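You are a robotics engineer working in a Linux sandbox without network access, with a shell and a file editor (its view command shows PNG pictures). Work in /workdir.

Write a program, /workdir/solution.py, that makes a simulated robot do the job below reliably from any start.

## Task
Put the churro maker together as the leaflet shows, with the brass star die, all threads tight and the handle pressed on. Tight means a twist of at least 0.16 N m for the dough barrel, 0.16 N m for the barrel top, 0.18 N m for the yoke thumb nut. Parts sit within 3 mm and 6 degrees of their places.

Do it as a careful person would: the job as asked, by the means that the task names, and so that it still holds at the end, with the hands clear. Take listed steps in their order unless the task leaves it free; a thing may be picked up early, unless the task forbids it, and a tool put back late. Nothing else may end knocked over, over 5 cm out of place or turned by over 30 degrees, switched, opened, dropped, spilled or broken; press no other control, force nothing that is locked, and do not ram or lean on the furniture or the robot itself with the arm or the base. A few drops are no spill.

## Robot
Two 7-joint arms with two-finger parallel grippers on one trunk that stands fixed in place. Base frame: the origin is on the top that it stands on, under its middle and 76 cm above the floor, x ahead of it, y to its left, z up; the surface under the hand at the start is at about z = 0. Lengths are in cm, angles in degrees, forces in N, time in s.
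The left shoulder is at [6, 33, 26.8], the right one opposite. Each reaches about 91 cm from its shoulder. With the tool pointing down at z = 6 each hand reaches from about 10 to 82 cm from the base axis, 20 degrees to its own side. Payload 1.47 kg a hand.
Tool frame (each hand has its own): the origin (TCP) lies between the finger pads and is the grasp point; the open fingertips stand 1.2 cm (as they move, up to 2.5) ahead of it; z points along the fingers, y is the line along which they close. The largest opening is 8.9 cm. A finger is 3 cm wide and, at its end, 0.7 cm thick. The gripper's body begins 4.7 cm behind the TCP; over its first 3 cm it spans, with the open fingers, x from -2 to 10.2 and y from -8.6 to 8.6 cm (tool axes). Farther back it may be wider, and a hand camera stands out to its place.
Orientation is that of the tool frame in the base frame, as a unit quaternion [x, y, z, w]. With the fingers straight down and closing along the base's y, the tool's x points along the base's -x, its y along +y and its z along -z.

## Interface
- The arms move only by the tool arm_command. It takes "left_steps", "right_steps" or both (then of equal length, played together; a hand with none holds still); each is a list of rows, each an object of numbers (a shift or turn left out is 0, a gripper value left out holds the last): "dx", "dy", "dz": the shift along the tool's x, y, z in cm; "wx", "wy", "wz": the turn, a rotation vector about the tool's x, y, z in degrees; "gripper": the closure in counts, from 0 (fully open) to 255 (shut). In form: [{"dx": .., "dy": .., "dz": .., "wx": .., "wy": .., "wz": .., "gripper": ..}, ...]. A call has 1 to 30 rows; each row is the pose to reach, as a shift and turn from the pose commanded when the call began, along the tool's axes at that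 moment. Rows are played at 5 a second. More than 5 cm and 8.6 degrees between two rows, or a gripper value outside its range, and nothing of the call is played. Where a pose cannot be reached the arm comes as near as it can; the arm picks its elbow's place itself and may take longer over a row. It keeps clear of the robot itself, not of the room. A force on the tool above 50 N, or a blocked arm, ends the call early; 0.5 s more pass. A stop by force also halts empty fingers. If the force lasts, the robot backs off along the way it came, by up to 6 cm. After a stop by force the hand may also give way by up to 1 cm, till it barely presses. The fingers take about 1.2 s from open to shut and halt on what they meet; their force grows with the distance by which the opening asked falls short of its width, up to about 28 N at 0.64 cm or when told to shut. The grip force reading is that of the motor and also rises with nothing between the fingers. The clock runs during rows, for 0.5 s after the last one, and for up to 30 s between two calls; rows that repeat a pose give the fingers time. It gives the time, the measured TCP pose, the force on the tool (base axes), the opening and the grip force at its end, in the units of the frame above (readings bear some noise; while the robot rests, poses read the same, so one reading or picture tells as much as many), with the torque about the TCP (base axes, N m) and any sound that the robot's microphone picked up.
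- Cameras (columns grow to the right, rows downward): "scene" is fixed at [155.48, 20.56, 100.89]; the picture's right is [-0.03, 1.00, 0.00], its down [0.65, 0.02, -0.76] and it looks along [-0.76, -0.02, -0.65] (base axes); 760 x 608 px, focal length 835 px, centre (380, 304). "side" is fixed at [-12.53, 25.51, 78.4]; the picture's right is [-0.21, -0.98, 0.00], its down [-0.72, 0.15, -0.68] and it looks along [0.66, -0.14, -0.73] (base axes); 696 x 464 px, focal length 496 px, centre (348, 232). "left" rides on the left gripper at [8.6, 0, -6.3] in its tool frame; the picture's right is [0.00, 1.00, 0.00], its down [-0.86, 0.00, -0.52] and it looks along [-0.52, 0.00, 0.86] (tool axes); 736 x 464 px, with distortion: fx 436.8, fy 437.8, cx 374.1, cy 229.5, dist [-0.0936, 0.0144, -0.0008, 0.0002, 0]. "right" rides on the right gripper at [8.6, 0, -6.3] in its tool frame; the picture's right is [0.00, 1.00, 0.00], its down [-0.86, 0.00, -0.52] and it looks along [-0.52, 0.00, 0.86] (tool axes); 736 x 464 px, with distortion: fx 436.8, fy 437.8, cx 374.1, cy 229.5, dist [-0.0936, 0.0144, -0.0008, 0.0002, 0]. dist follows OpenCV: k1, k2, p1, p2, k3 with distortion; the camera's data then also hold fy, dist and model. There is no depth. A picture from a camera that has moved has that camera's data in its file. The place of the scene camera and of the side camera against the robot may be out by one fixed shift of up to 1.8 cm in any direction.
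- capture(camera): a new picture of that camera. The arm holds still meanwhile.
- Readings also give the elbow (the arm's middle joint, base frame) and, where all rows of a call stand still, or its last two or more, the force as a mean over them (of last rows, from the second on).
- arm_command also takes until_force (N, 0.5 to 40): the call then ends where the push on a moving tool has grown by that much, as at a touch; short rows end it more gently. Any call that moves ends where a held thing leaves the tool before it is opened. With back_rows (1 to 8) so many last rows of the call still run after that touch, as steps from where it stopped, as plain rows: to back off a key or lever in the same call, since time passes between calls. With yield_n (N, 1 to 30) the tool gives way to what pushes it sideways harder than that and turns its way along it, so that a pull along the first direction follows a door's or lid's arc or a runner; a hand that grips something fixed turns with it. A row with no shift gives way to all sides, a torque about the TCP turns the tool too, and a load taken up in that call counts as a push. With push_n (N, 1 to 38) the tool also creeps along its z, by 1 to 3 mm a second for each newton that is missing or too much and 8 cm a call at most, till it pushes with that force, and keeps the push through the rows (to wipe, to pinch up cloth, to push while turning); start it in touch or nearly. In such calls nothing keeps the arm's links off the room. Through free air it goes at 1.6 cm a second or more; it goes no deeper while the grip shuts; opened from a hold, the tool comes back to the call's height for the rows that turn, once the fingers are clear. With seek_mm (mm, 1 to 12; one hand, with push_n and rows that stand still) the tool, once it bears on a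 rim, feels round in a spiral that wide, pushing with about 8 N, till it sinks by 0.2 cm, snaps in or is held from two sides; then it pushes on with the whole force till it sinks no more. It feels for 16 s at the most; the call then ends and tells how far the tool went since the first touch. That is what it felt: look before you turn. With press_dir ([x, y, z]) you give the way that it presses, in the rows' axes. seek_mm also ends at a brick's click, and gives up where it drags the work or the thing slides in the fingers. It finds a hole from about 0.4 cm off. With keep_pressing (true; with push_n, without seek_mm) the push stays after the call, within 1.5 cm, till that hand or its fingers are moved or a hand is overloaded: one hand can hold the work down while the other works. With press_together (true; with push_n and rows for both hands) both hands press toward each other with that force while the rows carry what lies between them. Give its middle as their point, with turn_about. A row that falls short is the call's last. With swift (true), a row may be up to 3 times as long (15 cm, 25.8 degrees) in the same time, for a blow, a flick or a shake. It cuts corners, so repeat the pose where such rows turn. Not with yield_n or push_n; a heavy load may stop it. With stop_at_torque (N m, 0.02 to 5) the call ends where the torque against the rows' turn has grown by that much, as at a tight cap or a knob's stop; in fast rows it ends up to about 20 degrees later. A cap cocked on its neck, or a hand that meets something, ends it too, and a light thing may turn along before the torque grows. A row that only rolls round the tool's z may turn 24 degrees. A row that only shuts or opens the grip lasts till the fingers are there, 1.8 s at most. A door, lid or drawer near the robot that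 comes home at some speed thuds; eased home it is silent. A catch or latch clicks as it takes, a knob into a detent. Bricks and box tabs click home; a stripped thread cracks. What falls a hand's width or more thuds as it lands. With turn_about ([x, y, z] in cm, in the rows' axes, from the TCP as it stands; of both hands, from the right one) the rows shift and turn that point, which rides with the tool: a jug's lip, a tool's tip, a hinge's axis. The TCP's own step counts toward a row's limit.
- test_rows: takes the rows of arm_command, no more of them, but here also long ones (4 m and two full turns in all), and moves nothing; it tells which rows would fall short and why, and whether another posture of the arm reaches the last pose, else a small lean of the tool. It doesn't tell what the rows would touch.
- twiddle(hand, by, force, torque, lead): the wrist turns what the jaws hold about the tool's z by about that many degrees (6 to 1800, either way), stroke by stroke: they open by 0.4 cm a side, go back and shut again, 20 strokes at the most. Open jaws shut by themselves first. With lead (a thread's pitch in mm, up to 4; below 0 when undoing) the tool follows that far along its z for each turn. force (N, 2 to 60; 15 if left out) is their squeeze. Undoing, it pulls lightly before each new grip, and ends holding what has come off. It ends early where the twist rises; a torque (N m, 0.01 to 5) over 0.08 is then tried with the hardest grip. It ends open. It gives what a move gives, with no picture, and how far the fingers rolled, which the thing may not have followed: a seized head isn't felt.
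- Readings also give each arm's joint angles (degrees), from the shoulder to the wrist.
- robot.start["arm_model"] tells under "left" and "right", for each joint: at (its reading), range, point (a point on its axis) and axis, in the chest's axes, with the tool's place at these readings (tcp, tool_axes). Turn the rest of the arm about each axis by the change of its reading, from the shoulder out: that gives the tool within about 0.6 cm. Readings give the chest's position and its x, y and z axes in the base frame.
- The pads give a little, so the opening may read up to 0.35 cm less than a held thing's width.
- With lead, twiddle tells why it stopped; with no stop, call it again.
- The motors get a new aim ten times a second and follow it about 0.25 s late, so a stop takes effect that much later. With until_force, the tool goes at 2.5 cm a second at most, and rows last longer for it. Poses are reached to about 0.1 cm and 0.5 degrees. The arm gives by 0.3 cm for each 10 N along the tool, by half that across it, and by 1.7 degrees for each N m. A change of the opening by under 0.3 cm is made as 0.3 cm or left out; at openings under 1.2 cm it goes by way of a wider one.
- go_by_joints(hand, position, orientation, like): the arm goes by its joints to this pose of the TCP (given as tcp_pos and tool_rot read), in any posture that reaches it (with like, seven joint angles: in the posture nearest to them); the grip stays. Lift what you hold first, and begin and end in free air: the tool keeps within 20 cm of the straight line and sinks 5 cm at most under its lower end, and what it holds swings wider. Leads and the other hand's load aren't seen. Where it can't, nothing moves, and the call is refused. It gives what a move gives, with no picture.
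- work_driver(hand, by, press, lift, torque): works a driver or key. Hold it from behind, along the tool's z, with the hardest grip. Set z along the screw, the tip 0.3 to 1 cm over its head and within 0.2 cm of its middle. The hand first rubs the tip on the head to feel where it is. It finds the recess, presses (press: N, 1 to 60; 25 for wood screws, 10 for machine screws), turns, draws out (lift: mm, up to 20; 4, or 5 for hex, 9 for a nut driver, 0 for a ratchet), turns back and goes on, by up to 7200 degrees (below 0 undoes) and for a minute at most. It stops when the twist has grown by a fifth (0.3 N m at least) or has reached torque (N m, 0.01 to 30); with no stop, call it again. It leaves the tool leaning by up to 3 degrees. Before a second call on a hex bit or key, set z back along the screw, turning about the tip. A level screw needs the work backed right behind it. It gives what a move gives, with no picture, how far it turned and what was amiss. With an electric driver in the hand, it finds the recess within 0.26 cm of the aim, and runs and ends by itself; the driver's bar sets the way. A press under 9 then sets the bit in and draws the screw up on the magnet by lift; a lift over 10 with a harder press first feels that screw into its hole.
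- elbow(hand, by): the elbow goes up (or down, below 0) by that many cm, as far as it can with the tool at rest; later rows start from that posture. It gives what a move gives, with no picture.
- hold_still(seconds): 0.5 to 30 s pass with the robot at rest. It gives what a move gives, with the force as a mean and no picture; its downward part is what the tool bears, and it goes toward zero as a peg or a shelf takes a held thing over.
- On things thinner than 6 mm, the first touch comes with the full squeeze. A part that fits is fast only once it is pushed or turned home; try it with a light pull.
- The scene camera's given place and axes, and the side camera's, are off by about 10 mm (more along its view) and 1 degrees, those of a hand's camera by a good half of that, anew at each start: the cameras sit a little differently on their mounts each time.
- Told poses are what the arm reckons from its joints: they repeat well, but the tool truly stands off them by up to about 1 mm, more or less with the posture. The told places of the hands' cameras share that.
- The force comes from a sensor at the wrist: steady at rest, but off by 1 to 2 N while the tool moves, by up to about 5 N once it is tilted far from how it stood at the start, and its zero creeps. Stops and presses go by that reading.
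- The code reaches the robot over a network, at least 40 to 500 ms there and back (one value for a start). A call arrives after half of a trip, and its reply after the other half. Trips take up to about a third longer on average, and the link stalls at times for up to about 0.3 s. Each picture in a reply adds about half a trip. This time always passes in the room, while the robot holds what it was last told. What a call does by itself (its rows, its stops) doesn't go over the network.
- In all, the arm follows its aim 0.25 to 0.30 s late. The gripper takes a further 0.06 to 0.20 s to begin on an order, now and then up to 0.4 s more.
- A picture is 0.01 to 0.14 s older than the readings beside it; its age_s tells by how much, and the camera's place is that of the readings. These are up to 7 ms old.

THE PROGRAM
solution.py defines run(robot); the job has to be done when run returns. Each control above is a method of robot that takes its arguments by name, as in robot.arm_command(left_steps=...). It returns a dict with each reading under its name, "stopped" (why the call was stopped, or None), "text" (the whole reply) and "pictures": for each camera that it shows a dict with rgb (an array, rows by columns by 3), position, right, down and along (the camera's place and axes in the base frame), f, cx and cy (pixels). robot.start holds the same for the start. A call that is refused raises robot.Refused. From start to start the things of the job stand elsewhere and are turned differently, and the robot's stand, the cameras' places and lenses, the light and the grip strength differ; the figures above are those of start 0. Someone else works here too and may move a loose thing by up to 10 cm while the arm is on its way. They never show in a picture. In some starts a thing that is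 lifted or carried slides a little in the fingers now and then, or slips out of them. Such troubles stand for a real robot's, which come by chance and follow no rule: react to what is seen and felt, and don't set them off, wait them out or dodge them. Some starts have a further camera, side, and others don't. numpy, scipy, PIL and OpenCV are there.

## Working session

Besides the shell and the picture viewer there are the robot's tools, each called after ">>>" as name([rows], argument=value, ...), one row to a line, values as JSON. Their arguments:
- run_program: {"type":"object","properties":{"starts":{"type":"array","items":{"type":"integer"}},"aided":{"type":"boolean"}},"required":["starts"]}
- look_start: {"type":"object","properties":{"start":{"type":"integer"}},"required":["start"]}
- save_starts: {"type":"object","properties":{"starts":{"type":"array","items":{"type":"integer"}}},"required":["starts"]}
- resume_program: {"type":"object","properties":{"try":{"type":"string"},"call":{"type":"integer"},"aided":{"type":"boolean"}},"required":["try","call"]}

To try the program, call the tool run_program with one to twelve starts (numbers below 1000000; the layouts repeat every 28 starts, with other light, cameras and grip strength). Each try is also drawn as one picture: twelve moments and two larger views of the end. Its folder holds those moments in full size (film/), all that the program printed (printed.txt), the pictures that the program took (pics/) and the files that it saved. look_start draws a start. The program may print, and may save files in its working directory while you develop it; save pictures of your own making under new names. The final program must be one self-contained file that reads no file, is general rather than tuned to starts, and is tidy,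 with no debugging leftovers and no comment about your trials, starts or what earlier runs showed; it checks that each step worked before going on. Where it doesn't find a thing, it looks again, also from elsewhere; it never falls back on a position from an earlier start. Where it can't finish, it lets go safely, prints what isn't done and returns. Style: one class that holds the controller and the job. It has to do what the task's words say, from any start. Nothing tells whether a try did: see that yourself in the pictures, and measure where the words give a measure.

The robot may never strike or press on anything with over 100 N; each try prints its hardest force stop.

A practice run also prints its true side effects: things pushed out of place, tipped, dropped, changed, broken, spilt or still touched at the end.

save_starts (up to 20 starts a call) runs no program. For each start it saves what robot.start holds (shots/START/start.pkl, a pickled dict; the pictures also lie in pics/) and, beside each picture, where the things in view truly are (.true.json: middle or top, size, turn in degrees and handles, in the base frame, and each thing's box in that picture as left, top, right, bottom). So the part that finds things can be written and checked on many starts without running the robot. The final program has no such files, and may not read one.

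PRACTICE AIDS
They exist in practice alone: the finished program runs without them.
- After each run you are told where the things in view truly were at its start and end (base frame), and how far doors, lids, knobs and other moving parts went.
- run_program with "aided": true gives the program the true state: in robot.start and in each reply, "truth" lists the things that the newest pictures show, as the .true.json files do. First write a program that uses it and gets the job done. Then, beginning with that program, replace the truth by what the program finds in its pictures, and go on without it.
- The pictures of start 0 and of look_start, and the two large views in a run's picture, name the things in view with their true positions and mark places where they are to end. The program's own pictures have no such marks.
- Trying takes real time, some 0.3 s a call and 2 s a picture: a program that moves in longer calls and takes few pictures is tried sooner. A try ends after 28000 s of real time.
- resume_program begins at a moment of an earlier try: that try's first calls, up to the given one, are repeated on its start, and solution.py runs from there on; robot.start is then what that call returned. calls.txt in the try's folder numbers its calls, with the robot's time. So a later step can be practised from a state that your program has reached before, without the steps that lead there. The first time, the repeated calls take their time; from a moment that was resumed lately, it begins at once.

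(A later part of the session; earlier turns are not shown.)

```bash
cd /workdir; cat src/f_motion.py src/g_survey.py
```

```text
# ---------------------------------------------------------------- the controller and the job

HANDS = ("left", "right")
PARKED = {"left": 35, "right": -60}    # where an idle arm faces
TABLE = make_solid(boxes=[box((-200, 200), (-200, 200), (-50, 0), DARK)], step=50)
POLE = make_solid([tube(0, 5.5, 0, 8, DARK), tube(0, 2.5, 8, 100, DARK, -1)],
                  [box((-12, 8), (-4, 4), (8, 13), DARK)], step=5)
ARM_FOOT = make_solid([tube(0, 6.5, 0, 1.5, WHITE), tube(0, 5.0, 1.5, 19, WHITE)], step=5)
IDLE_ARM = make_solid([tube(0, 10, 19, 40, WHITE)], [box((-18, 42), (-9, 9), (38, 85), WHITE)], step=10)
UNSEEN_HEIGHT = 26.0    # nothing on the table stands taller than the leaflet
LIFT = 2.5
PRESS = 40    # N, for the handle
ATTEMPTS = 14
# Where to feel for a seat, as shifts between the fingers (x) and across them (y), where it is less sure.
PROBES = np.array(sorted(disc(0 * Z, 0.2, 0.06), key=lambda probe: norm(probe * [1.7, 1, 0]))[:17])


class ChurroAssembler:
    def __init__(self, robot):
        self.robot = robot
        self.state = robot.start
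        chest = np.array(robot.start["chest position"])
        self.arms = {hand: make_arm(robot.start["arm_model"][hand], chest) for hand in HANDS}
        self.mounts = {}
        self.hand = "left"
        self.things = []
        self.fixtures = [(POLE, np.eye(4))] + [(ARM_FOOT, shift(arm.point[0] * FLAT)) for arm in self.arms.values()]
        self.stand = None
        self.held = None
        self.last_done = None
        self.way_back = None
        self.sounds = []
        self.unseen_height = UNSEEN_HEIGHT

    # ------------------------------------------------------------ readings and plain moves

    @property
    def other_hand(self):
        return HANDS[self.hand == HANDS[0]]

    @property
    def arm(self):
        return self.arms[self.hand]

    @property
    def tool(self):
        pose = shift(self.reading("tcp_pos"))
        pose[:3, :3] = Rotation.from_quat(self.reading("tool_rot")).as_matrix()
        return pose

    def reading(self, name):
        return np.array(self.state[f"{self.hand}_{name}"], float)

    def command(self, control, **arguments):
        """Calls a control and tells why it stopped early, if it did."""
        self.state = getattr(self.robot, control)(**arguments)
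        stopped = self.state["stopped"] or ""
        self.sounds += [line for line in self.state["text"].splitlines() if "heard" in line]
        if self.held and ("left the tool" in stopped or self.reading("opening") < self.held.opening - 0.35):
            self.note_slip()
        return stopped

    def note_slip(self):
        held, thing = self.held, self.held.thing
        thing.pose = fallen(thing.kind.solid, self.tool @ held.pose, self.obstacles())
        thing.lost, self.held = True, None
        raise RuntimeError(f"the {thing.kind.name} slipped out of the fingers")

    def play(self, rows, **options):
        return self.command("arm_command", **{f"{self.hand}_steps": rows}, **options)

    def glide(self, target, step=2.0, opening=None, **options):
        """Moves the tool along a straight line, step cm to the row."""
        while True:
            change = inverse(self.tool) @ target
            values = np.r_[change[:3, 3], turn_of(change)]
            count = int(max(norm(values[:3]) / step, norm(values[3:]) / 7)) + 1
            rows = [make_row(values * (i + 1) / count, opening) for i in range(count)]
            stopped = self.play(rows[:30], **options)
            if stopped or count <= 30:
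                return stopped

    def set_opening(self, opening):
        self.play([make_row(opening=opening)])

    def look(self):
        """A view from the working hand's camera, once that has come to rest."""
        expected = (self.tool @ CAMERA)[:3, 3]
        for _ in range(3):
            picture = self.robot.capture(camera=self.hand)["pictures"][self.hand]
            if norm(picture["position"] - expected) < 0.3:
                break
            self.command("hold_still", seconds=0.5)
            expected = np.array(picture["position"])
        fingers = [(finger_solid(self.reading("opening")), self.tool)]
        if self.held:
            fingers.append((self.held.thing.kind.solid, self.tool @ self.held.pose))
        return make_view(picture, self.mounts.get(self.hand), fingers)

    # ------------------------------------------------------------ ways that keep clear

    def obstacles(self, without=None):
        parked = shift(self.arms[self.other_hand].point[0] * FLAT) @ turn(PARKED[self.other_hand] * Z)
        return [(TABLE, shift(self.unseen_height * Z)), (IDLE_ARM, parked)] + self.solids(without)

    def solids(self, without=None):
        """The things that rest somewhere known, as (solid, pose) pairs."""
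        return self.fixtures + [(thing.kind.hull, thing.pose) for thing in self.things
                                if not (thing is without or thing.lost or self.held and thing is self.held.thing)]

    def gaps(self, joints):
        """The room left around the arm, its hand and what that holds, in each of these postures."""
        riders = [gripper_balls(round(float(self.reading("opening")), 1))]
        if self.held:
            riders.append(np.insert(apply(self.held.pose, self.held.thing.kind.solid.filling), 3, 0.2, axis=1))
        return clearance(*body_balls(self.arm, joints, riders), self.obstacles())

    def strain(self, joints):
        """A cost for awkward postures, and for those that bring the shoulder's housing near something."""
        gaps = clearance(*link_balls(self.arm, joints, SHOULDER_BALLS), self.solids())
        return np.where(gaps < -3, np.inf, awkwardness(joints) + 6 * ramp(gaps, 1, -3))

    def ease_of(self, tools, room):
        """Postures for tool poses, and a cost for each that is endless where it can't be taken."""
        joints, usable = solve(self.arm, tools)
        usable[usable] = self.gaps(joints[usable]) > room
        return joints, np.where(usable, self.strain(joints), np.inf)

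    def raised(self, tool, heights):
        """Postures above a tool pose, drawn in toward the shoulder or out from it where they must be."""
        inward = unit((self.arm.point[0] - tool[:3, 3]) * FLAT)
        draws = (0, 2, -2, 5, -5, 9, -9, 14)
        poses = [shift(max(z - tool[2, 3], 0) * Z + draw * inward) @ tool for z, draw in product(heights, draws)]
        joints, reached = solve(self.arm, np.array(poses))
        return [each[ok][0] if ok.any() else None
                for each, ok in zip(joints.reshape(len(heights), -1, 7), reached.reshape(len(heights), -1))]

    def ways(self, ends):
        """Chains of postures between two tool poses: straight, ever higher, then turning somewhere aside."""
        yield []
        heights = np.arange(ends[:, 2, 3].min() + 3, 46, 3.5)
        ups, downs = (self.raised(end, heights) for end in ends)
        for up, down in zip(ups, downs):
            yield from ([up], [down], [up, down])
        middle = ends[:, :3, 3].mean(0)
        for hub in sorted(disc(middle, 24, 8), key=lambda point: norm(point - middle)):
            for z, up, down in list(zip(heights, ups, downs))[::2]:
                turning, reached = solve(self.arm, np.array([shift(hub + z * Z - end[:3, 3]) @ end for end in ends]))
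                if reached.all():
                    yield [up, *turning, down]

    def way_to(self, goal):
        """The first chain of postures to goal that keeps well clear of everything, or else the clearest."""
        start = self.reading("joint angles")
        ends = forward(self.arm, np.array([start, goal]))[0]
        end_gaps = self.gaps(np.array([start, goal]))
        best, most = None, 0.6
        for way in (via + [goal] for via in self.ways(ends) if all(posture is not None for posture in via)):
            if most > 1.7 or best and len(way) > 3 >= len(best):
                break
            joints = np.vstack([np.linspace(a, b, int((abs(b - a) / JOINT_STEP).max()) + 2)
                                for a, b in zip([start] + way, way)])
            places = forward(self.arm, joints)[0][:, None, :3, 3]
            gaps = self.gaps(joints)
            excused = (end_gaps - 0.15 + 0.1 * norm(places - ends[:, :3, 3])).min(1)    # the ends may be tight
            room = gaps[gaps < excused].min(initial=np.inf)
            if room > most:
                best, most = way, room
        if best is None:
            raise RuntimeError("there is no clear way")
        return best

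    def swing(self, goal, splits=2):
        start = self.reading("joint angles")
        if abs(goal - start).max() < 0.5:
            return
        tool = forward(self.arm, goal[None])[0][0]
        try:
            stopped = self.command("go_by_joints", hand=self.hand, position=tool[:3, 3].tolist(), like=goal.tolist(),
                                   orientation=Rotation.from_matrix(tool[:3, :3]).as_quat().tolist())
        except self.robot.Refused:
            if not splits:
                raise RuntimeError("the arm refused a move") from None
            self.swing((start + goal) / 2, splits - 1)
            return self.swing(goal, splits - 1)
        if stopped:
            raise RuntimeError(f"a move was stopped: {stopped}")

    def travel(self, target):
        joints, reached = solve(self.arm, target[None])
        if not reached[0]:
            raise RuntimeError("a pose is out of reach")
        for posture in self.way_to(joints[0]):
            self.swing(posture)

    def travel_to_any(self, tools, costs):
        """Goes to the cheapest of these tool poses to which a way is clear; tells which that was."""
        for index in np.argsort(costs)[:min(np.isfinite(costs).sum(), 6)]:
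            try:
                way = self.way_to(solve(self.arm, tools[[index]])[0][0])
            except RuntimeError:
                continue
            for posture in way:
                self.swing(posture)
            return index
        return None

    def effort(self, joints):
        """A cost for the way to each posture."""
        return (abs(joints - self.reading("joint angles")) / JOINT_STEP).max(1) / 60

    def park(self):
        """Takes the working hand up and aside."""
        facing = turn(PARKED[self.hand] * Z)
        roll = turn(np.clip(self.reading("joint angles")[6], -140, 140) * self.arm.side * Z)
        self.travel(shift(self.arm.point[0] * FLAT) @ facing @ shift([30, 0, 40]) @ POINT_DOWN @ roll)

    def use_hand(self, hand):
        if hand != self.hand:
            self.park()
            self.hand = hand
        if hand not in self.mounts:
            self.calibrate_closely(self.calibrate())


    # ------------------------------------------------------------ finding the things

    def add_thing(self, name, pose, lost=False):
        self.things.append(Record(kind=KINDS[name], pose=pose, lost=lost, fitted=False, fast=False, offers=0,
                                  misses=[], troubles=dict.fromkeys(HANDS, 0)))
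        return self.things[-1]

    def named(self, name):
        return [thing for thing in self.things if thing.kind.name == name]

    def circle(self, point, away):
        """Views of a point from about that far away, with the hand rolled to three sides."""
        facing = shift(point) @ turn(heading(point - self.arm.point[0]) * Z)
        rolls = np.array([-115, 0, 115]) * (1 if self.reading("joint angles")[6] * self.arm.side < 0 else -1)
        choices = np.array(list(product((0, 4, 9, 16, 24), (0, 15, 30, 45, -15, -30), (0, -30, 30))))
        views = []
        for roll in rolls:
            tools = np.array([facing @ turn(-lean * Y) @ shift((away + more) * Z) @ POINT_DOWN @ turn((roll + off) * Z)
                              for more, lean, off in choices])
            costs = self.ease_of(tools, 1.5)[1] + abs(choices) @ [0.06, 0.02, 0.005]
            if self.travel_to_any(tools, costs) is not None:
                views.append(self.look())
        return views

    def scout(self, points, most):
        """Looks at points on the table from above till each has been seen from two places."""
        middle = points.mean(0)
        offsets = np.linspace(-0.7, 0.7, 5) * max(norm(points - middle).max(), 16)
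        tools = np.array([shift([middle[0] + x, middle[1] + y, 32]) @ turn(a * Z) @ turn(-lean * Y) @ POINT_DOWN
                          for x, y, a, lean in product(offsets, offsets, range(0, 360, 40), (10, 28))])
        joints, costs = self.ease_of(tools, 2)
        eyes = (tools @ CAMERA)[:, :3, 3]
        x, y, depth = apply(inverse(tools @ CAMERA), points).transpose(2, 0, 1)
        steep = unit(eyes[:, None] - points)[..., 2]
        worth = (abs(x) < 0.75 * depth) * (y > -0.46 * depth) * (y < 0.22 * depth) * ramp(steep, 0.5, 0.85)
        views, wanted = [], np.full(len(points), 2.0)
        while len(views) < most and (len(views) < 3 or wanted.mean() > 0.25):
            gain = np.minimum(worth, wanted) @ (1 + wanted)
            best = self.travel_to_any(tools, 0.2 * (costs + self.effort(joints)) - gain / (gain.max() + 1))
            if best is None:
                break
            views.append(self.look())
            wanted = np.maximum(wanted - worth[best], 0)
            costs[norm(eyes - eyes[best]) < 9] = np.inf
        return views

    def calibrate(self):
        """Finds how the hand's camera truly sits, by rolling it about the line of sight to the stand."""
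        mount = self.mounts[self.hand] = np.eye(4)
        for away in (30, 36):
            views, poses, screens = [], [], self.solids(self.stand)
            for view in self.circle(self.stand.pose[:3, 3], away):
                found = search(self.stand.kind, [view], self.stand.pose[:3, 3], 14, tries=2, blur=1.5)
                guesses = [(pose, LEVEL) for _, pose in found + [scan(STAND, self.stand.pose, view, 3)]]
                sureness, pose = best_fit(STAND, guesses, [view], screens)
                if sureness > 0.3:
                    views.append(view)
                    poses.append(pose)
            if len(views) > 1:
                self.move(self.stand, fit_mount(mount, views, poses, screens))
            if len(views) > 2 and score(STAND, self.stand.pose, views, self.solids(self.stand), doubt=0.1) > LIKELY:
                return views
        del self.mounts[self.hand]
        raise RuntimeError("the stand isn't found")

    def calibrate_closely(self, views, away=14):
        """Adds nearer views of the stand, which tell a shift of the camera from a turn."""
        views += self.circle(self.stand.pose[:3, 3], away)
        self.move(self.stand, refine(STAND, self.stand.pose, views, LEVEL, (12, 8, 5, 3, 2, 2, 2),
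                                     self.solids(self.stand), self.mounts[self.hand]))

    def find_stand(self, overviews):
        """Goes to see each place where the fixed cameras may show the stand, and corrects their places."""
        self.stand = self.add_thing("stand", np.eye(4))
        fits = [(*fit, view) for view in overviews
                for fit in search(self.stand.kind, [view], 45 * X, 70, tries=5, blur=1.5)]
        for _, self.stand.pose, _ in sorted(fits, key=lambda fit: -fit[0]):
            with suppress(RuntimeError):
                views = self.calibrate()
                for _, pose, view in fits:
                    if norm((self.stand.pose - pose)[:3, 3]) < self.stand.kind.size:
                        view.told = shift((self.stand.pose - pose)[:3, 3]) @ view.told
                return views
        raise RuntimeError("the stand isn't found")

    def find_leaflet(self, overviews, views):
        fits = []
        for group in [[view] for view in overviews] + [views]:
            for sureness, pose in search(KINDS["leaflet"], group, self.stand.pose[:3, 3], 75, tries=6, blur=2)[:1]:
                pose = refine(LEAFLET, pose, views, LEVEL, (25, 18, 12, 8, 5, 3, 3, 2))
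                fits.append((sureness + score(LEAFLET, pose, views, doubt=0.1), pose))
        sureness, pose = max(fits, key=lambda fit: fit[0], default=(0, None))
        if sureness > LIKELY:
            self.add_thing("leaflet", pose)
            self.unseen_height = BOARD_TOP + PLUNGER.height

    def find_holders(self, views):
        for board, (solid, place, covers), *signs in product(self.named("board"), HOLDERS, (-1, 1), (-1, 1)):
            pose = board.pose @ shift([*np.multiply(place, signs), BOARD_TOP])
            covered = any(norm((thing.pose - pose)[:2, 3]) < 0.8 for thing in self.things if thing.kind.name in covers)
            chosen = best_views(views, pose[:3, 3], solid.radius, 4)
            if covered or best_fit(solid, [(pose, [0.1, 0.1, 0.03, 0.1, 0.1, 0.1])], chosen, self.solids())[0] > SURE:
                self.fixtures.append((solid, pose))

    def survey(self):
        """Finds the stand, the leaflet, the boards and all parts."""
        for self.hand in HANDS:
            self.glide(shift(max(36 - self.tool[2, 3], 0) * Z) @ self.tool, 3.0)
        for self.hand in HANDS[::-1]:
            self.park()
        overviews = [make_view(self.robot.capture(camera=camera)["pictures"][camera])
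                     for camera in self.robot.start["pictures"] if camera not in HANDS]
        views = self.find_stand(overviews)
        middle = self.stand.pose[:3, 3]
        views += self.scout(disc(middle, 42, 6), 3)
        self.find_leaflet(overviews, views)
        for _, pose in search(KINDS["board"], views + overviews, middle, 50, tries=6, wanted=2, blur=1.5)[:2]:
            around = np.array(list(product(np.linspace(-16, 16, 7), np.linspace(-23, 23, 9), [1])))
            views += self.scout(apply(pose, around), 4)
        self.calibrate_closely(views, 21)
        for sureness, pose in search(KINDS["board"], views, middle, 50, tries=6, wanted=2)[:2]:
            if sureness > LIKELY:
                self.add_thing("board", pose)
        for name in list(KINDS)[3:]:
            count = max(sum(step.name == name for step in STEPS), 1)
            found = search(KINDS[name], views, middle, 58, self.solids(), wanted=count)
            for sureness, pose in (found + [(0, self.stand.pose)] * count)[:count]:
                self.add_thing(name, pose, lost=sureness < 0.25)
        self.find_holders(views)
        self.unseen_height = 0.0
        for thing in self.things:
            if thing.lost:
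                self.seek(thing, 60)
        self.calibrate_closely(views[:3] + views[-3:])

    def move(self, thing, pose):
        """Notes a thing's new pose; the stand, whose two ends look alike, takes along what is on it."""
        if thing is self.stand:
            pose = pose @ turn(180 * (pose[:, 0] @ thing.pose[:, 0] < 0) * Z)
            for rider in [other for other in self.things if other is not thing and self.is_on_stand(other)]:
                rider.pose = pose @ inverse(thing.pose) @ rider.pose
        thing.pose, thing.lost = pose, False

    def is_on_stand(self, thing):
        return (abs(inverse(self.stand.pose) @ thing.pose)[:2, 3] < [9, 6.5]).all() and not thing.lost

    def is_in_sight(self, thing, views):
        """Whether enough of a thing would show in these views to tell where it is."""
        return sum(trace(thing.kind.solid, thing.pose, view, self.solids(thing)).share for view in views) > 0.3

    def refit_stand(self, views):
        """Corrects the stand's pose by the views, if they show it about where it was."""
        sureness, pose = best_fit(STAND, [(self.stand.pose, [0.3, 0.3, 0.01, 0.03, 0.03, 2])], views,
                                  self.solids(self.stand))
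        if sureness > LIKELY:
            self.move(self.stand, shift(pose[:3, 3] * FLAT) @ turn(heading(pose[:, 0]) * Z))
        return sureness > LIKELY

    def search_near(self, thing, views, span, tries):
        """The best fit of a thing around where it was last: on the table, or on any level of the stand."""
        kind, middle, screens = thing.kind, apply(thing.pose, thing.kind.spot), self.solids(thing)
        turns = kind.usual + kind.unusual
        found = search(kind, views, middle, span, screens, turns, tries)
        if thing is not self.stand and norm((thing.pose - self.stand.pose)[:2, 3]) < span + 5:
            for floor in {round(apply(thing.pose, kind.solid.cloud)[:, 2].min(), 1), *STAND_FLOORS}:
                if all(sureness < SURE for sureness, _ in found):
                    raised = Record(**{**vars(kind), "floors": [floor]})
                    found += search(raised, views, self.stand.pose[:3, 3], 11, screens, turns, 2)
        return max(found, key=lambda fit: fit[0], default=(0, thing.pose))

    def seek(self, thing, span):
        """Looks for a lost thing within span of where it was last."""
        self.unseen_height = 2 * thing.kind.solid.radius
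        try:
            self.glide(shift(max(self.unseen_height + 4 - self.tool[2, 3], 0) * Z) @ self.tool)
            views = self.scout(disc(thing.pose[:3, 3], span, span / 6), span // 5)
        finally:
            self.unseen_height = 0.0
        sureness, pose = self.search_near(thing, views, span, span // 2)
        if sureness > 0.25:
            self.move(thing, pose)

    def inspect(self, thing):
        """Measures a thing's pose from close by, and tells how sure it is that the thing is there."""
        solid = thing.kind.solid
        centre = apply(thing.pose, solid.centre)
        top = apply(thing.pose, solid.cloud)[:, 2].max()
        views = self.circle(centre * FLAT + max(top - 3, centre[2]) * Z, 9 + min(solid.radius, 5))
        if self.is_on_stand(thing):
            self.refit_stand(views)
        screens = self.solids(thing)
        guesses = [(pose, thing.kind.slack) for pose in (thing.pose, self.search_near(thing, views, 11, 3)[1])]
        sureness, pose = best_fit(solid, guesses, views, screens)
        if tilt_of(pose) < 10:
            guesses = [(levelled(pose, solid.centre), [1, 1, 0.3, 0.01, 0.01, 5]), (pose, thing.kind.slack)]
            sureness, pose = best_fit(solid, guesses, views, screens)
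        thing.lost = sureness < LIKELY
        if not thing.lost:
            self.move(thing, pose)
            self.check_neighbours(thing, views)
        return sureness

    def check_neighbours(self, thing, views):
        """Follows loose things close by that no longer lie where they were."""
        for other in self.things:
            near = norm((other.pose - thing.pose)[:2, 3]) < 22
            if near and other is not thing and other.kind.slack is LOOSE and not other.fitted:
                if best_fit(other.kind.solid, [(other.pose, LEVEL)], views, self.solids(other))[0] < LIKELY:
                    sureness, pose = self.search_near(other, views, 11, 1)
                    if sureness > 0.4:
                        self.move(other, pose)

    def locate(self, thing):
        """Finds a thing's exact pose; unless it is where it was or plainly seen, it searches ever more widely."""
        if not self.held:
            self.set_opening(FULL_OPENING)
        last, was_lost = thing.pose, thing.lost
        sureness, pose = self.inspect(thing), thing.pose
        moved = was_lost or norm(apply(pose - last, thing.kind.solid.centre)) > 1.5
        for span in (16, 35, 60):
            if sureness > (SURE if moved else LIKELY):
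                break
            self.move(thing, last)
            thing.lost = moved = True
            self.seek(thing, span)
            if not thing.lost:
                sureness, pose = max((sureness, pose), (self.inspect(thing), thing.pose), key=lambda fit: fit[0])
        if sureness < LIKELY:
            raise LookupError(f"the {thing.kind.name} isn't found")
        self.move(thing, pose)
```

```bash
cd /workdir; cat src/b_things.py src/c_robot.py
```

```text
# ---------------------------------------------------------------- the things

STUD_X = 6.2
BOARD_TOP = 0.9
FLOORS = (BOARD_TOP, 0.0, 1.6)    # parts lie on a board, on the table or on a board's pedestal
STAND_FLOORS = (1.9, 7.6)    # its plate and the yoke
LOOSE = [2, 2, 0.7, 12, 12, 20]    # how far a fit may stray: shifts along, then turns about x, y, z
LEVEL = [2, 2, 0.03, 0.1, 0.1, 10]

STAND = make_solid(
    [tube(3.03, 3.34, 1.8, 2.05, BLUE)]
    + [t for x in (-STUD_X, STUD_X) for t in (tube(0, 0.7, 1.8, 6.6, BLUE, x), tube(0, 0.3, 6.6, 8.6, STEEL, x))],
    [box((-9.42, 9.42), (-6.92, 6.92), (0.08, 1.72), BLUE)], step=0.4)
SAUCER = make_solid([tube(0, 2.9, 0, 0.3, WHITE), tube(2.72, 2.9, 0.3, 1.6, WHITE)])
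YOKE = make_solid(
    [tube(1.23, 2.9, 0, 1.0, STEEL), tube(2.3, 2.5, 1.0, 1.8, STEEL)]
    + [tube(0, 0.35, -0.03, 1.03, DARK, x) for x in (-STUD_X, STUD_X)],
    [box(x, (-1.4, 1.4), (0, 1.0), STEEL) for x in ((-7.6, -2.4), (2.4, 7.6))])
NUT = make_solid([tube(0.3, 0.68, 0, 1.1, BRASS), tube(0.3, 1.27, 1.1, 2.2, BRASS)], step=0.15)
STAR_DIE, PLAIN_DIE = (
    make_solid([tube(0.5, 0.8, 0, 1.55, colour), tube(0.5, 2.2, 1.55, 2.83, colour),
                tube(0.5, 1.58, 2.83, 3.15, colour)], step=0.25) for colour in (BRASS, WHITE))
GASKET = make_solid([tube(1.65, 2.2, 0, 0.45, RED)], step=0.25)
BARREL = make_solid([tube(2.55, 2.86, 0, 1.6, STEEL), tube(2.0, 2.86, 1.6, 2.3, STEEL),
                     tube(2.0, 2.33, 2.3, 11, STEEL)])
PLUNGER = make_solid([tube(0, 1.93, 0, 1.45, WHITE), tube(0, 0.58, 1.45, 13.35, STEEL),
                      tube(0, 0.38, 13.35, 14.55, STEEL)], step=0.25)
TOP = make_solid([tube(2.4, 2.8, 0, 1.1, BLUE), tube(0.65, 2.8, 1.1, 1.6, BLUE),
                  tube(0.65, 1.08, 1.6, 2.22, BLUE)], step=0.25)
HANDLE = make_solid(boxes=[box((-5.5, 5.5), (-1.07, 1.07), (0, 1.8), ORANGE),
                           box((-5.5, 5.5), (-0.6, 0.6), (1.0, 2.22), ORANGE)])
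BOARD = make_solid(boxes=[box((-10, 10), (-16.5, 16.5), (0, BOARD_TOP), WOOD)], step=1.0)
LEAFLET = make_solid(boxes=[box((-21, 21), (0, 29.7), (-0.2, 0), WHITE),
                            box((10.3, 19.6), (1.2, 7.7), (0, 0.08), BLUE)], step=1.0)
LEAFLET_AND_PROP = make_solid(boxes=[box((-21.7, 21.7), (low, high), (-depth, 0.8), WHITE)
                                     for low, high, depth in ((-1, 30.5, 2), (2, 24, 7), (5, 16, 15))], step=5)
# The boards' holders: the solid, its place from a board's middle (to any side) and what may cover it.
HOLDERS = [(make_solid([tube(1.2, 1.85, 0, 1.5, WOOD)]), (5, 11), ("star die", "plain die")),
           (make_solid([tube(2.1, 2.5, 0, 0.5, WOOD)]), (5, 11), ("plunger",)),
           (make_solid([tube(0, 1.8, 0, 0.7, WOOD)]), (5, 1), ("gasket",))]


def rests(*groups):
    """Turns in which a thing may lie: each group is a tilt, a range of headings and their step."""
    return [turn(a * Z) @ turn(tilt) for tilt, span, step in groups for a in range(0, span, step)]


def make_kind(name, solid, colour, spot, size, usual, unusual=(), floors=FLOORS, slack=LOOSE, hull=None):
    """A kind of thing; it shows a patch of the colour, size cm in radius, about the point spot."""
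    return Record(name=name, solid=solid, colour=colour, spot=np.array(spot, float), size=size, floors=floors,
                  usual=rests(*usual), unusual=rests(*unusual), slack=slack, hull=hull or solid)


UPRIGHT, UPTURNED, ON_EDGE = (0 * X, 1, 1), (180 * X, 1, 1), (90 * Y, 360, 20)
KINDS = {kind.name: kind for kind in [
    make_kind("stand", STAND, BLUE, 1.7 * Z, 7.0, [(0 * X, 180, 10)], floors=[0.08], slack=LEVEL),
    make_kind("board", BOARD, WOOD, BOARD_TOP * Z, 10.0, [(0 * X, 180, 6)], floors=[0.0], slack=LEVEL),
    make_kind("leaflet", LEAFLET, BLUE, [15, 4.5, 0], 4.0, [(60 * X, 360, 5)], floors=[0.5], slack=LEVEL,
              hull=LEAFLET_AND_PROP),
    make_kind("gasket", GASKET, RED, 0.4 * Z, 2.6, [UPRIGHT], [(25 * Y, 360, 45)]),
    make_kind("barrel top", TOP, BLUE, 1.5 * Z, 2.8, [UPRIGHT, (15 * Y, 360, 60), UPTURNED], [ON_EDGE]),
    make_kind("drip saucer", SAUCER, WHITE, 0.8 * Z, 2.9, [UPRIGHT], [UPTURNED, (20 * Y, 360, 45), ON_EDGE]),
    make_kind("star die", STAR_DIE, BRASS, 2.4 * Z, 2.2, [UPRIGHT, (48 * Y, 360, 20)], [UPTURNED, ON_EDGE]),
    make_kind("plain die", PLAIN_DIE, WHITE, 2.7 * Z, 2.2, [UPRIGHT], [(48 * Y, 360, 30)]),
    make_kind("handle", HANDLE, ORANGE, 1.8 * Z, 2.0, [(0 * X, 180, 6)],
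              [(90 * X, 360, 8), (180 * X, 180, 8), ON_EDGE]),
    make_kind("thumb nut", NUT, BRASS, 1.7 * Z, 1.3, [UPRIGHT, (62 * Y, 360, 30), (90 * Y, 360, 30), UPTURNED]),
    make_kind("plunger", PLUNGER, WHITE, 1.2 * Z, 1.9, [UPRIGHT, (98 * Y, 360, 6)]),
    make_kind("yoke", YOKE, STEEL, 1.0 * Z, 2.9, [(0 * X, 180, 6)], [(180 * X, 180, 6), (75 * X, 360, 10)]),
    make_kind("barrel", BARREL, STEEL, 5.0 * Z, 3.0, [UPRIGHT, (93 * Y, 360, 10)], [UPTURNED]),
]}


def band(width, bottom, top, x=0.0, is_round=True, roll=0, y=0.0, margin=0.2):
    """A place to grip a part: the fingers close across a line, a margin inside their pads' edges.

    The line stands upright in the part, unless it is rolled about the part's x.
    """
    return Record(width=width, bottom=bottom, top=top, is_round=is_round, margin=margin,
                  pose=shift([x, y, (bottom + top) / 2]) @ turn(roll * X))


BANDS = {
    "drip saucer": [band(5.8, 0, 1.6)],
    "yoke": [band(5.8, 0, 1.0)] + [band(2.8, 0, 1.0, x, False) for x in (-4.7, 4.7)],
    "thumb nut": [band(2.55, 1.1, 2.2)],
    "star die": [band(4.4, 1.55, 2.8)],
    "gasket": [band(0.65, -0.15, 0.45, y=1.88, margin=0)],    # its wall, between the fingertips' corners
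    "barrel": [band(4.7, 8, 11), band(4.7, 5, 8)],
    "plunger": [band(1.2, 10.2, 12.8), band(1.2, 6.5, 9.5), band(1.2, 3, 6)],
    "barrel top": [band(5.6, 0, 1.6)],
    "handle": [band(2.2, bottom, bottom + 1.8, x, False, roll)
               for bottom, roll in ((0, 0), (0.2, 90)) for x in (0, -3, 3)],
}


def make_step(name, mate, seat, inside, hover, x=0.0, pitch=0.0, tight=0.0, is_round=True):
    """A step of the leaflet. The heights are those of the part's bottom: seat when it is home, inside
    when it has surely gone onto its mate, hover when it is clear above it, rest before it is screwed."""
    return Record(name=name, mate=mate, seat=seat, inside=inside, hover=hover, x=x, pitch=pitch, tight=tight,
                  is_round=is_round, rest=seat + (THREAD_LENGTH if pitch else 0))


THREAD_LENGTH = 0.6
STEPS = [
    make_step("drip saucer", "stand", 1.8, 2.0, 3.2),
    make_step("yoke", "stand", 6.6, 7.2, 9.6, is_round=False),
    make_step("thumb nut", "stand", 7.6, 8.42, 9.6, -STUD_X, pitch=0.1, tight=0.18),
    make_step("thumb nut", "stand", 7.6, 8.42, 9.6, STUD_X, pitch=0.1, tight=0.18),
    make_step("star die", "yoke", 6.15, 6.7, 9.3),
    make_step("gasket", "star die", 9.05, 9.7, 10.7),
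    make_step("barrel", "yoke", 7.7, 8.6, 10.3, pitch=0.2, tight=0.16),
    make_step("plunger", "barrel", 9.55, 10.5, 19.7),
    make_step("barrel top", "plunger", 17.7, 18.55, 25.0, pitch=0.2, tight=0.16),
    make_step("handle", "plunger", 23.0, 23.6, 25.0, is_round=False),
]

# ---------------------------------------------------------------- the robot's own shape

FULL_OPENING = 8.9
CAMERA = shift([8.6, 0, -6.3]) @ turn(-31.1 * Y) @ turn(90 * Z)    # in the tool frame
POINT_DOWN = turn(180 * X)
JOINT_STEP = np.array([1.5, 1.5, 2, 2, 3, 3, 7])    # each moves some part of the hand by about 1.5 cm
# Balls that fill the right arm as it points straight up: the joint they ride on, x, y, z from it, radius.
SHOULDER_BALLS = np.array([(1, 0, y, z, 5.4) for y, z in ((9.5, 0), (9.5, 5), (9.5, 10), (8.5, 15))])
ARM_BALLS = np.array([
    (1, 0, 0.5, 15.5, 5), (1, 0, 0, 21, 4.8), (2, 2.5, 0, -4, 5), (2, 5.2, 0, 0, 5.1), (3, 0, -6.5, 0, 5.1),
    (3, -3.5, -7.5, 5, 4.7), (3, -7, -6.5, 11, 4.7), (3, -7.7, 0, 13, 4.6), (4, 0, 0, -16, 4.3),
    (4, 0, -0.5, -11.5, 4.3), (4, 0, -5, -11, 4.3), (4, 0, -5.5, -5.5, 4.3), (4, 0, -5, 0, 4.5),
    (5, 0, 0.5, 0, 4.6), (5, -4, 0, 0, 4.5), (5, -7.6, 0, -0.5, 4.6), (5, -7.6, 0, 4.5, 4.5)])


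def tip_ahead(opening):
    """How far the fingertips stand ahead of the TCP: they swing on links 5.5 cm long."""
    return np.sqrt(5.5 ** 2 - (opening / 2 - 0.9) ** 2) - 3.0


def finger_solid(opening):
    """The fingers, a little oversize, as they hide things from the hand's camera."""
    half, tip = opening / 2, tip_ahead(opening)
    blocks = [(1.7, -0.12, 0.85, tip - 4.2, tip + 0.15), (1.2, 0.0, 1.5, tip - 4.2, tip - 0.3),
              (2.0, 0.1, 2.1, tip - 6.0, tip - 3.7), (1.3, 1.0, 4.2, tip - 9.0, tip - 4.2)]
    return bare_solid(boxes=[box((-x, x), sorted((s * (half + a), s * (half + b))), (z0, z1), DARK)
                             for x, a, b, z0, z1 in blocks for s in (-1, 1)])


@lru_cache(maxsize=None)
def gripper_balls(opening):
    """Balls (x, y, z, radius) in the tool frame that fill the gripper and its camera."""
    half, tip = opening / 2, tip_ahead(opening)
    side = [(x, half + 0.33, tip - z, 0.33)
            for x, z in product((-1.25, -0.62, 0, 0.62, 1.25), (0.3, 1.0, 1.8, 2.7, 3.6))]
    side += [(x, half + 0.75, tip - z, 0.5) for x, z in product((-0.45, 0.45), (1.1, 2.0, 2.9))]
    side += [(x, half + 1.1 + k * (0.9 - half), tip - 4.6 - k * (tip + 3), 0.8)
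             for x, k in product((-1.05, 0, 1.05), (0, 0.25, 0.5))]
    side += [(0, half + 2.4, tip - 5.9, 1.2), (0, half / 2 + 5.2, -6.8, 1.3), (0, 5.5, -8.8, 1.6)]
    side += [(0, 1.0, -6.6, 2.0), (0, 3.0, -6.7, 2.1), (0, 2.3, -9.5, 3.1), (0, 1.2, -13, 3.9)]
    side += [(8.9, 0.9, -7.2, 1.8), (9.9, 0.7, -8.8, 1.9)]
    middle = [(7.2, 0, -9.8, 1.3), (5.0, 0, -11, 1.4), (-4.2, 0, -9.8, 2.2), (-4.2, 0, -12, 2.2)]
    return np.array(side + [(x, -y, z, r) for x, y, z, r in side] + middle)


def make_arm(model, chest):
    axis = unit(np.array(model["axis"], float))
    return Record(at=np.array(model["at"], float), limits=np.array(model["range"], float).T, axis=axis,
                  side=np.sign(axis[0, 2]),    # the left arm mirrors the right
                  cross=np.array([np.cross(np.eye(3), a) for a in axis]),
                  point=np.vstack([model["point"], model["tcp"]]) + chest,
                  tool=np.array(model["tool_axes"], float).T)


def forward(arm, joints):
    """Tool poses, joint places and joint axes for a stack of postures."""
    count = len(joints)
    angles = np.radians(joints - arm.at)[:, :, None, None]
    turns = np.eye(3) + np.sin(angles) * arm.cross + (1 - np.cos(angles)) * (arm.cross @ arm.cross)
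    points, axes = np.empty((count, 7, 3)), np.empty((count, 7, 3))
    rotation, place = np.eye(3), arm.point[0]
    for i in range(7):
        points[:, i], axes[:, i] = place, rotation @ arm.axis[i]
        rotation = rotation @ turns[:, i]
        place = place + rotation @ (arm.point[i + 1] - arm.point[i])
    tools = np.tile(np.eye(4), (count, 1, 1))
    tools[:, :3, :3], tools[:, :3, 3] = rotation @ arm.tool, place
    return tools, points, axes


def solve(arm, tools):
    """Postures with the elbow up for a stack of tool poses, and which of them reach."""
    offset = tools[:, :3, 3] - 20 * tools[:, :3, 2] - arm.point[0]
    joints = np.tile([0.0, 10, 0, 100, 0, 60, 0], (len(tools), 1))
    joints[:, 0] = heading(offset) * arm.side
    low, high = arm.limits + [[6], [-6]]
    low[[1, 2, 3, 4, 6]] = -42, -50, 28, -120, -1e4    # the upper arm never leans far back
    high[[2, 4, 6]] = 50, 120, 1e4
    ease = np.array([1, 1, 0.3, 1, 0.8, 1, 2])
    now, _, axes = forward(arm, joints)
    joints[:, 6] = np.degrees(np.arctan2((np.cross(now[:, :3, 0], tools[:, :3, 0]) * axes[:, 6]).sum(1)
                                         + (np.cross(now[:, :3, 1], tools[:, :3, 1]) * axes[:, 6]).sum(1),
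                                         (now[:, :3, :2] * tools[:, :3, :2]).sum((1, 2))))
    for step in range(26):
        if step < 18:
            joints[:, [2, 4]] *= 0.75
        now, points, axes = forward(arm, joints)
        error = np.c_[(tools - now)[:, :3, 3] / 20,
                      np.radians(turn_of(tools[:, :3, :3] @ now[:, :3, :3].transpose(0, 2, 1)))]
        rates = np.concatenate([np.cross(axes, now[:, None, :3, 3] - points) / 20, axes], 2) * ease[:, None]
        gram = rates.transpose(0, 2, 1) @ rates + 1e-3 * np.eye(6)
        change = np.degrees(rates @ np.linalg.solve(gram, error[..., None]))[..., 0] * ease
        change *= 30 / np.maximum(abs(change).max(1, keepdims=True), 30)
        joints = np.clip(joints + change, low, high)
    joints[:, 6] = wrap(joints[:, 6])
    return joints, (norm(error) < 0.005) & (abs(joints[:, 6]) < 166)


def link_balls(arm, joints, balls):
    """Centres and radii of balls that ride on the arm's links."""
    _, points, axes = forward(arm, joints)
    link, (x, y, z) = balls[:, 0].astype(int), balls[:, 1:4].T[..., None]
    across, along = axes[:, link | 1], axes[:, (link + 1) & ~1] * arm.side
    return points[:, link] + x * np.cross(across, along) + y * arm.side * across + z * along, balls[:, 4]


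def body_balls(arm, joints, riders):
    """Centres and radii of balls that fill the arm, with riders: balls given in the tool frame."""
    balls = np.vstack([(0, 0, -19, 4.3), *riders])
    centres, radii = link_balls(arm, joints, ARM_BALLS)
    return np.concatenate([apply(forward(arm, joints)[0], balls[:, :3]), centres], 1), np.r_[balls[:, 3], radii]


def awkwardness(joints):
    """A cost for a stretched or folded arm and for a twisted, straight or wound-up wrist."""
    return (ramp(joints[:, 3], 60, 30) + ramp(joints[:, 3], 155, 175) + ramp(joints[:, 1], -25, -45)
            + abs(joints[:, 4]) / 90 + ramp(joints[:, 5], 25, 0) + ramp(abs(joints[:, 6]), 130, 170))


def make_row(values=(), opening=None):
    row = dict(zip(("dx", "dy", "dz", "wx", "wy", "wz"), map(float, values)))
    if opening is not None:
        row["gripper"] = float(255 * ramp(opening, FULL_OPENING, 0))
    return row



# ---------------------------------------------------------------- grasps

SPARE = 1.2    # how much wider than a part the fingers open
SPINS = 24
FINE_PLACES = list(product((0, -1, 1), (0.5, *np.linspace(0, 1, 12))))


@lru_cache(maxsize=None)
def grasps_of(name):
    """Tool poses in a part's frame and their costs, by band, lean, fine place and spin about its axis."""
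    leans = np.arange(-165, 181, 15)
    spins = np.array([turn(a * Z) for a in np.arange(SPINS) * 360 / SPINS])
    poses = np.empty((len(BANDS[name]), len(leans), len(FINE_PLACES), SPINS, 4, 4))
    costs = np.full(poses.shape[:4], np.inf)
    for index in np.ndindex(poses.shape[:3]):
        grip, lean, (aside, share) = BANDS[name][index[0]], leans[index[1]], FINE_PLACES[index[2]]
        length, tip, reach = grip.top - grip.bottom, tip_ahead(grip.width), 1.4 - 2.5 * grip.margin
        depth = 0.2 - length / 2 + share * (length + 0.3)
        pose = turn(lean * Y) @ POINT_DOWN @ shift([aside * reach, 0, depth - tip])
        poses[index] = spins @ grip.pose @ pose
        x, _, z = apply(inverse(pose), np.linspace(-Z, Z, 30) * length / 2).T
        margin = grip.margin * (0.4 + abs(np.sin(np.radians(lean))))
        covered = length * np.mean(np.minimum(1.5 - abs(x), tip - z) > margin)
        if covered > 0.2:
            cost = 0.15 * abs(aside) + 1.5 * ramp(covered, min(0.9 * length, 2.2), 0.2) ** 2 + 0.1 * share
            costs[index][::1 if grip.is_round else SPINS // 2] = cost
    for grip, pose, cost in zip(BANDS[name], poses, costs):
        usable, balls = np.isfinite(cost), gripper_balls(grip.width)
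        gaps = clearance(apply(pose[usable], balls[:, :3]), balls[:, 3] + 0.3 * (balls[:, 3] > 1),
                         [(KINDS[name].solid, np.eye(4))])
        cost[usable] += np.where(gaps < -0.05, np.inf, 0)
    return poses, costs


def standoff(solid, grasp):
    """The shift back along the tool that takes the fingertips clear of a part."""
    x, _, z = apply(inverse(grasp), solid.cloud).T
    return shift(-max(4.5 - z[abs(x) < 4].min(initial=0), 5.5) * Z)
```

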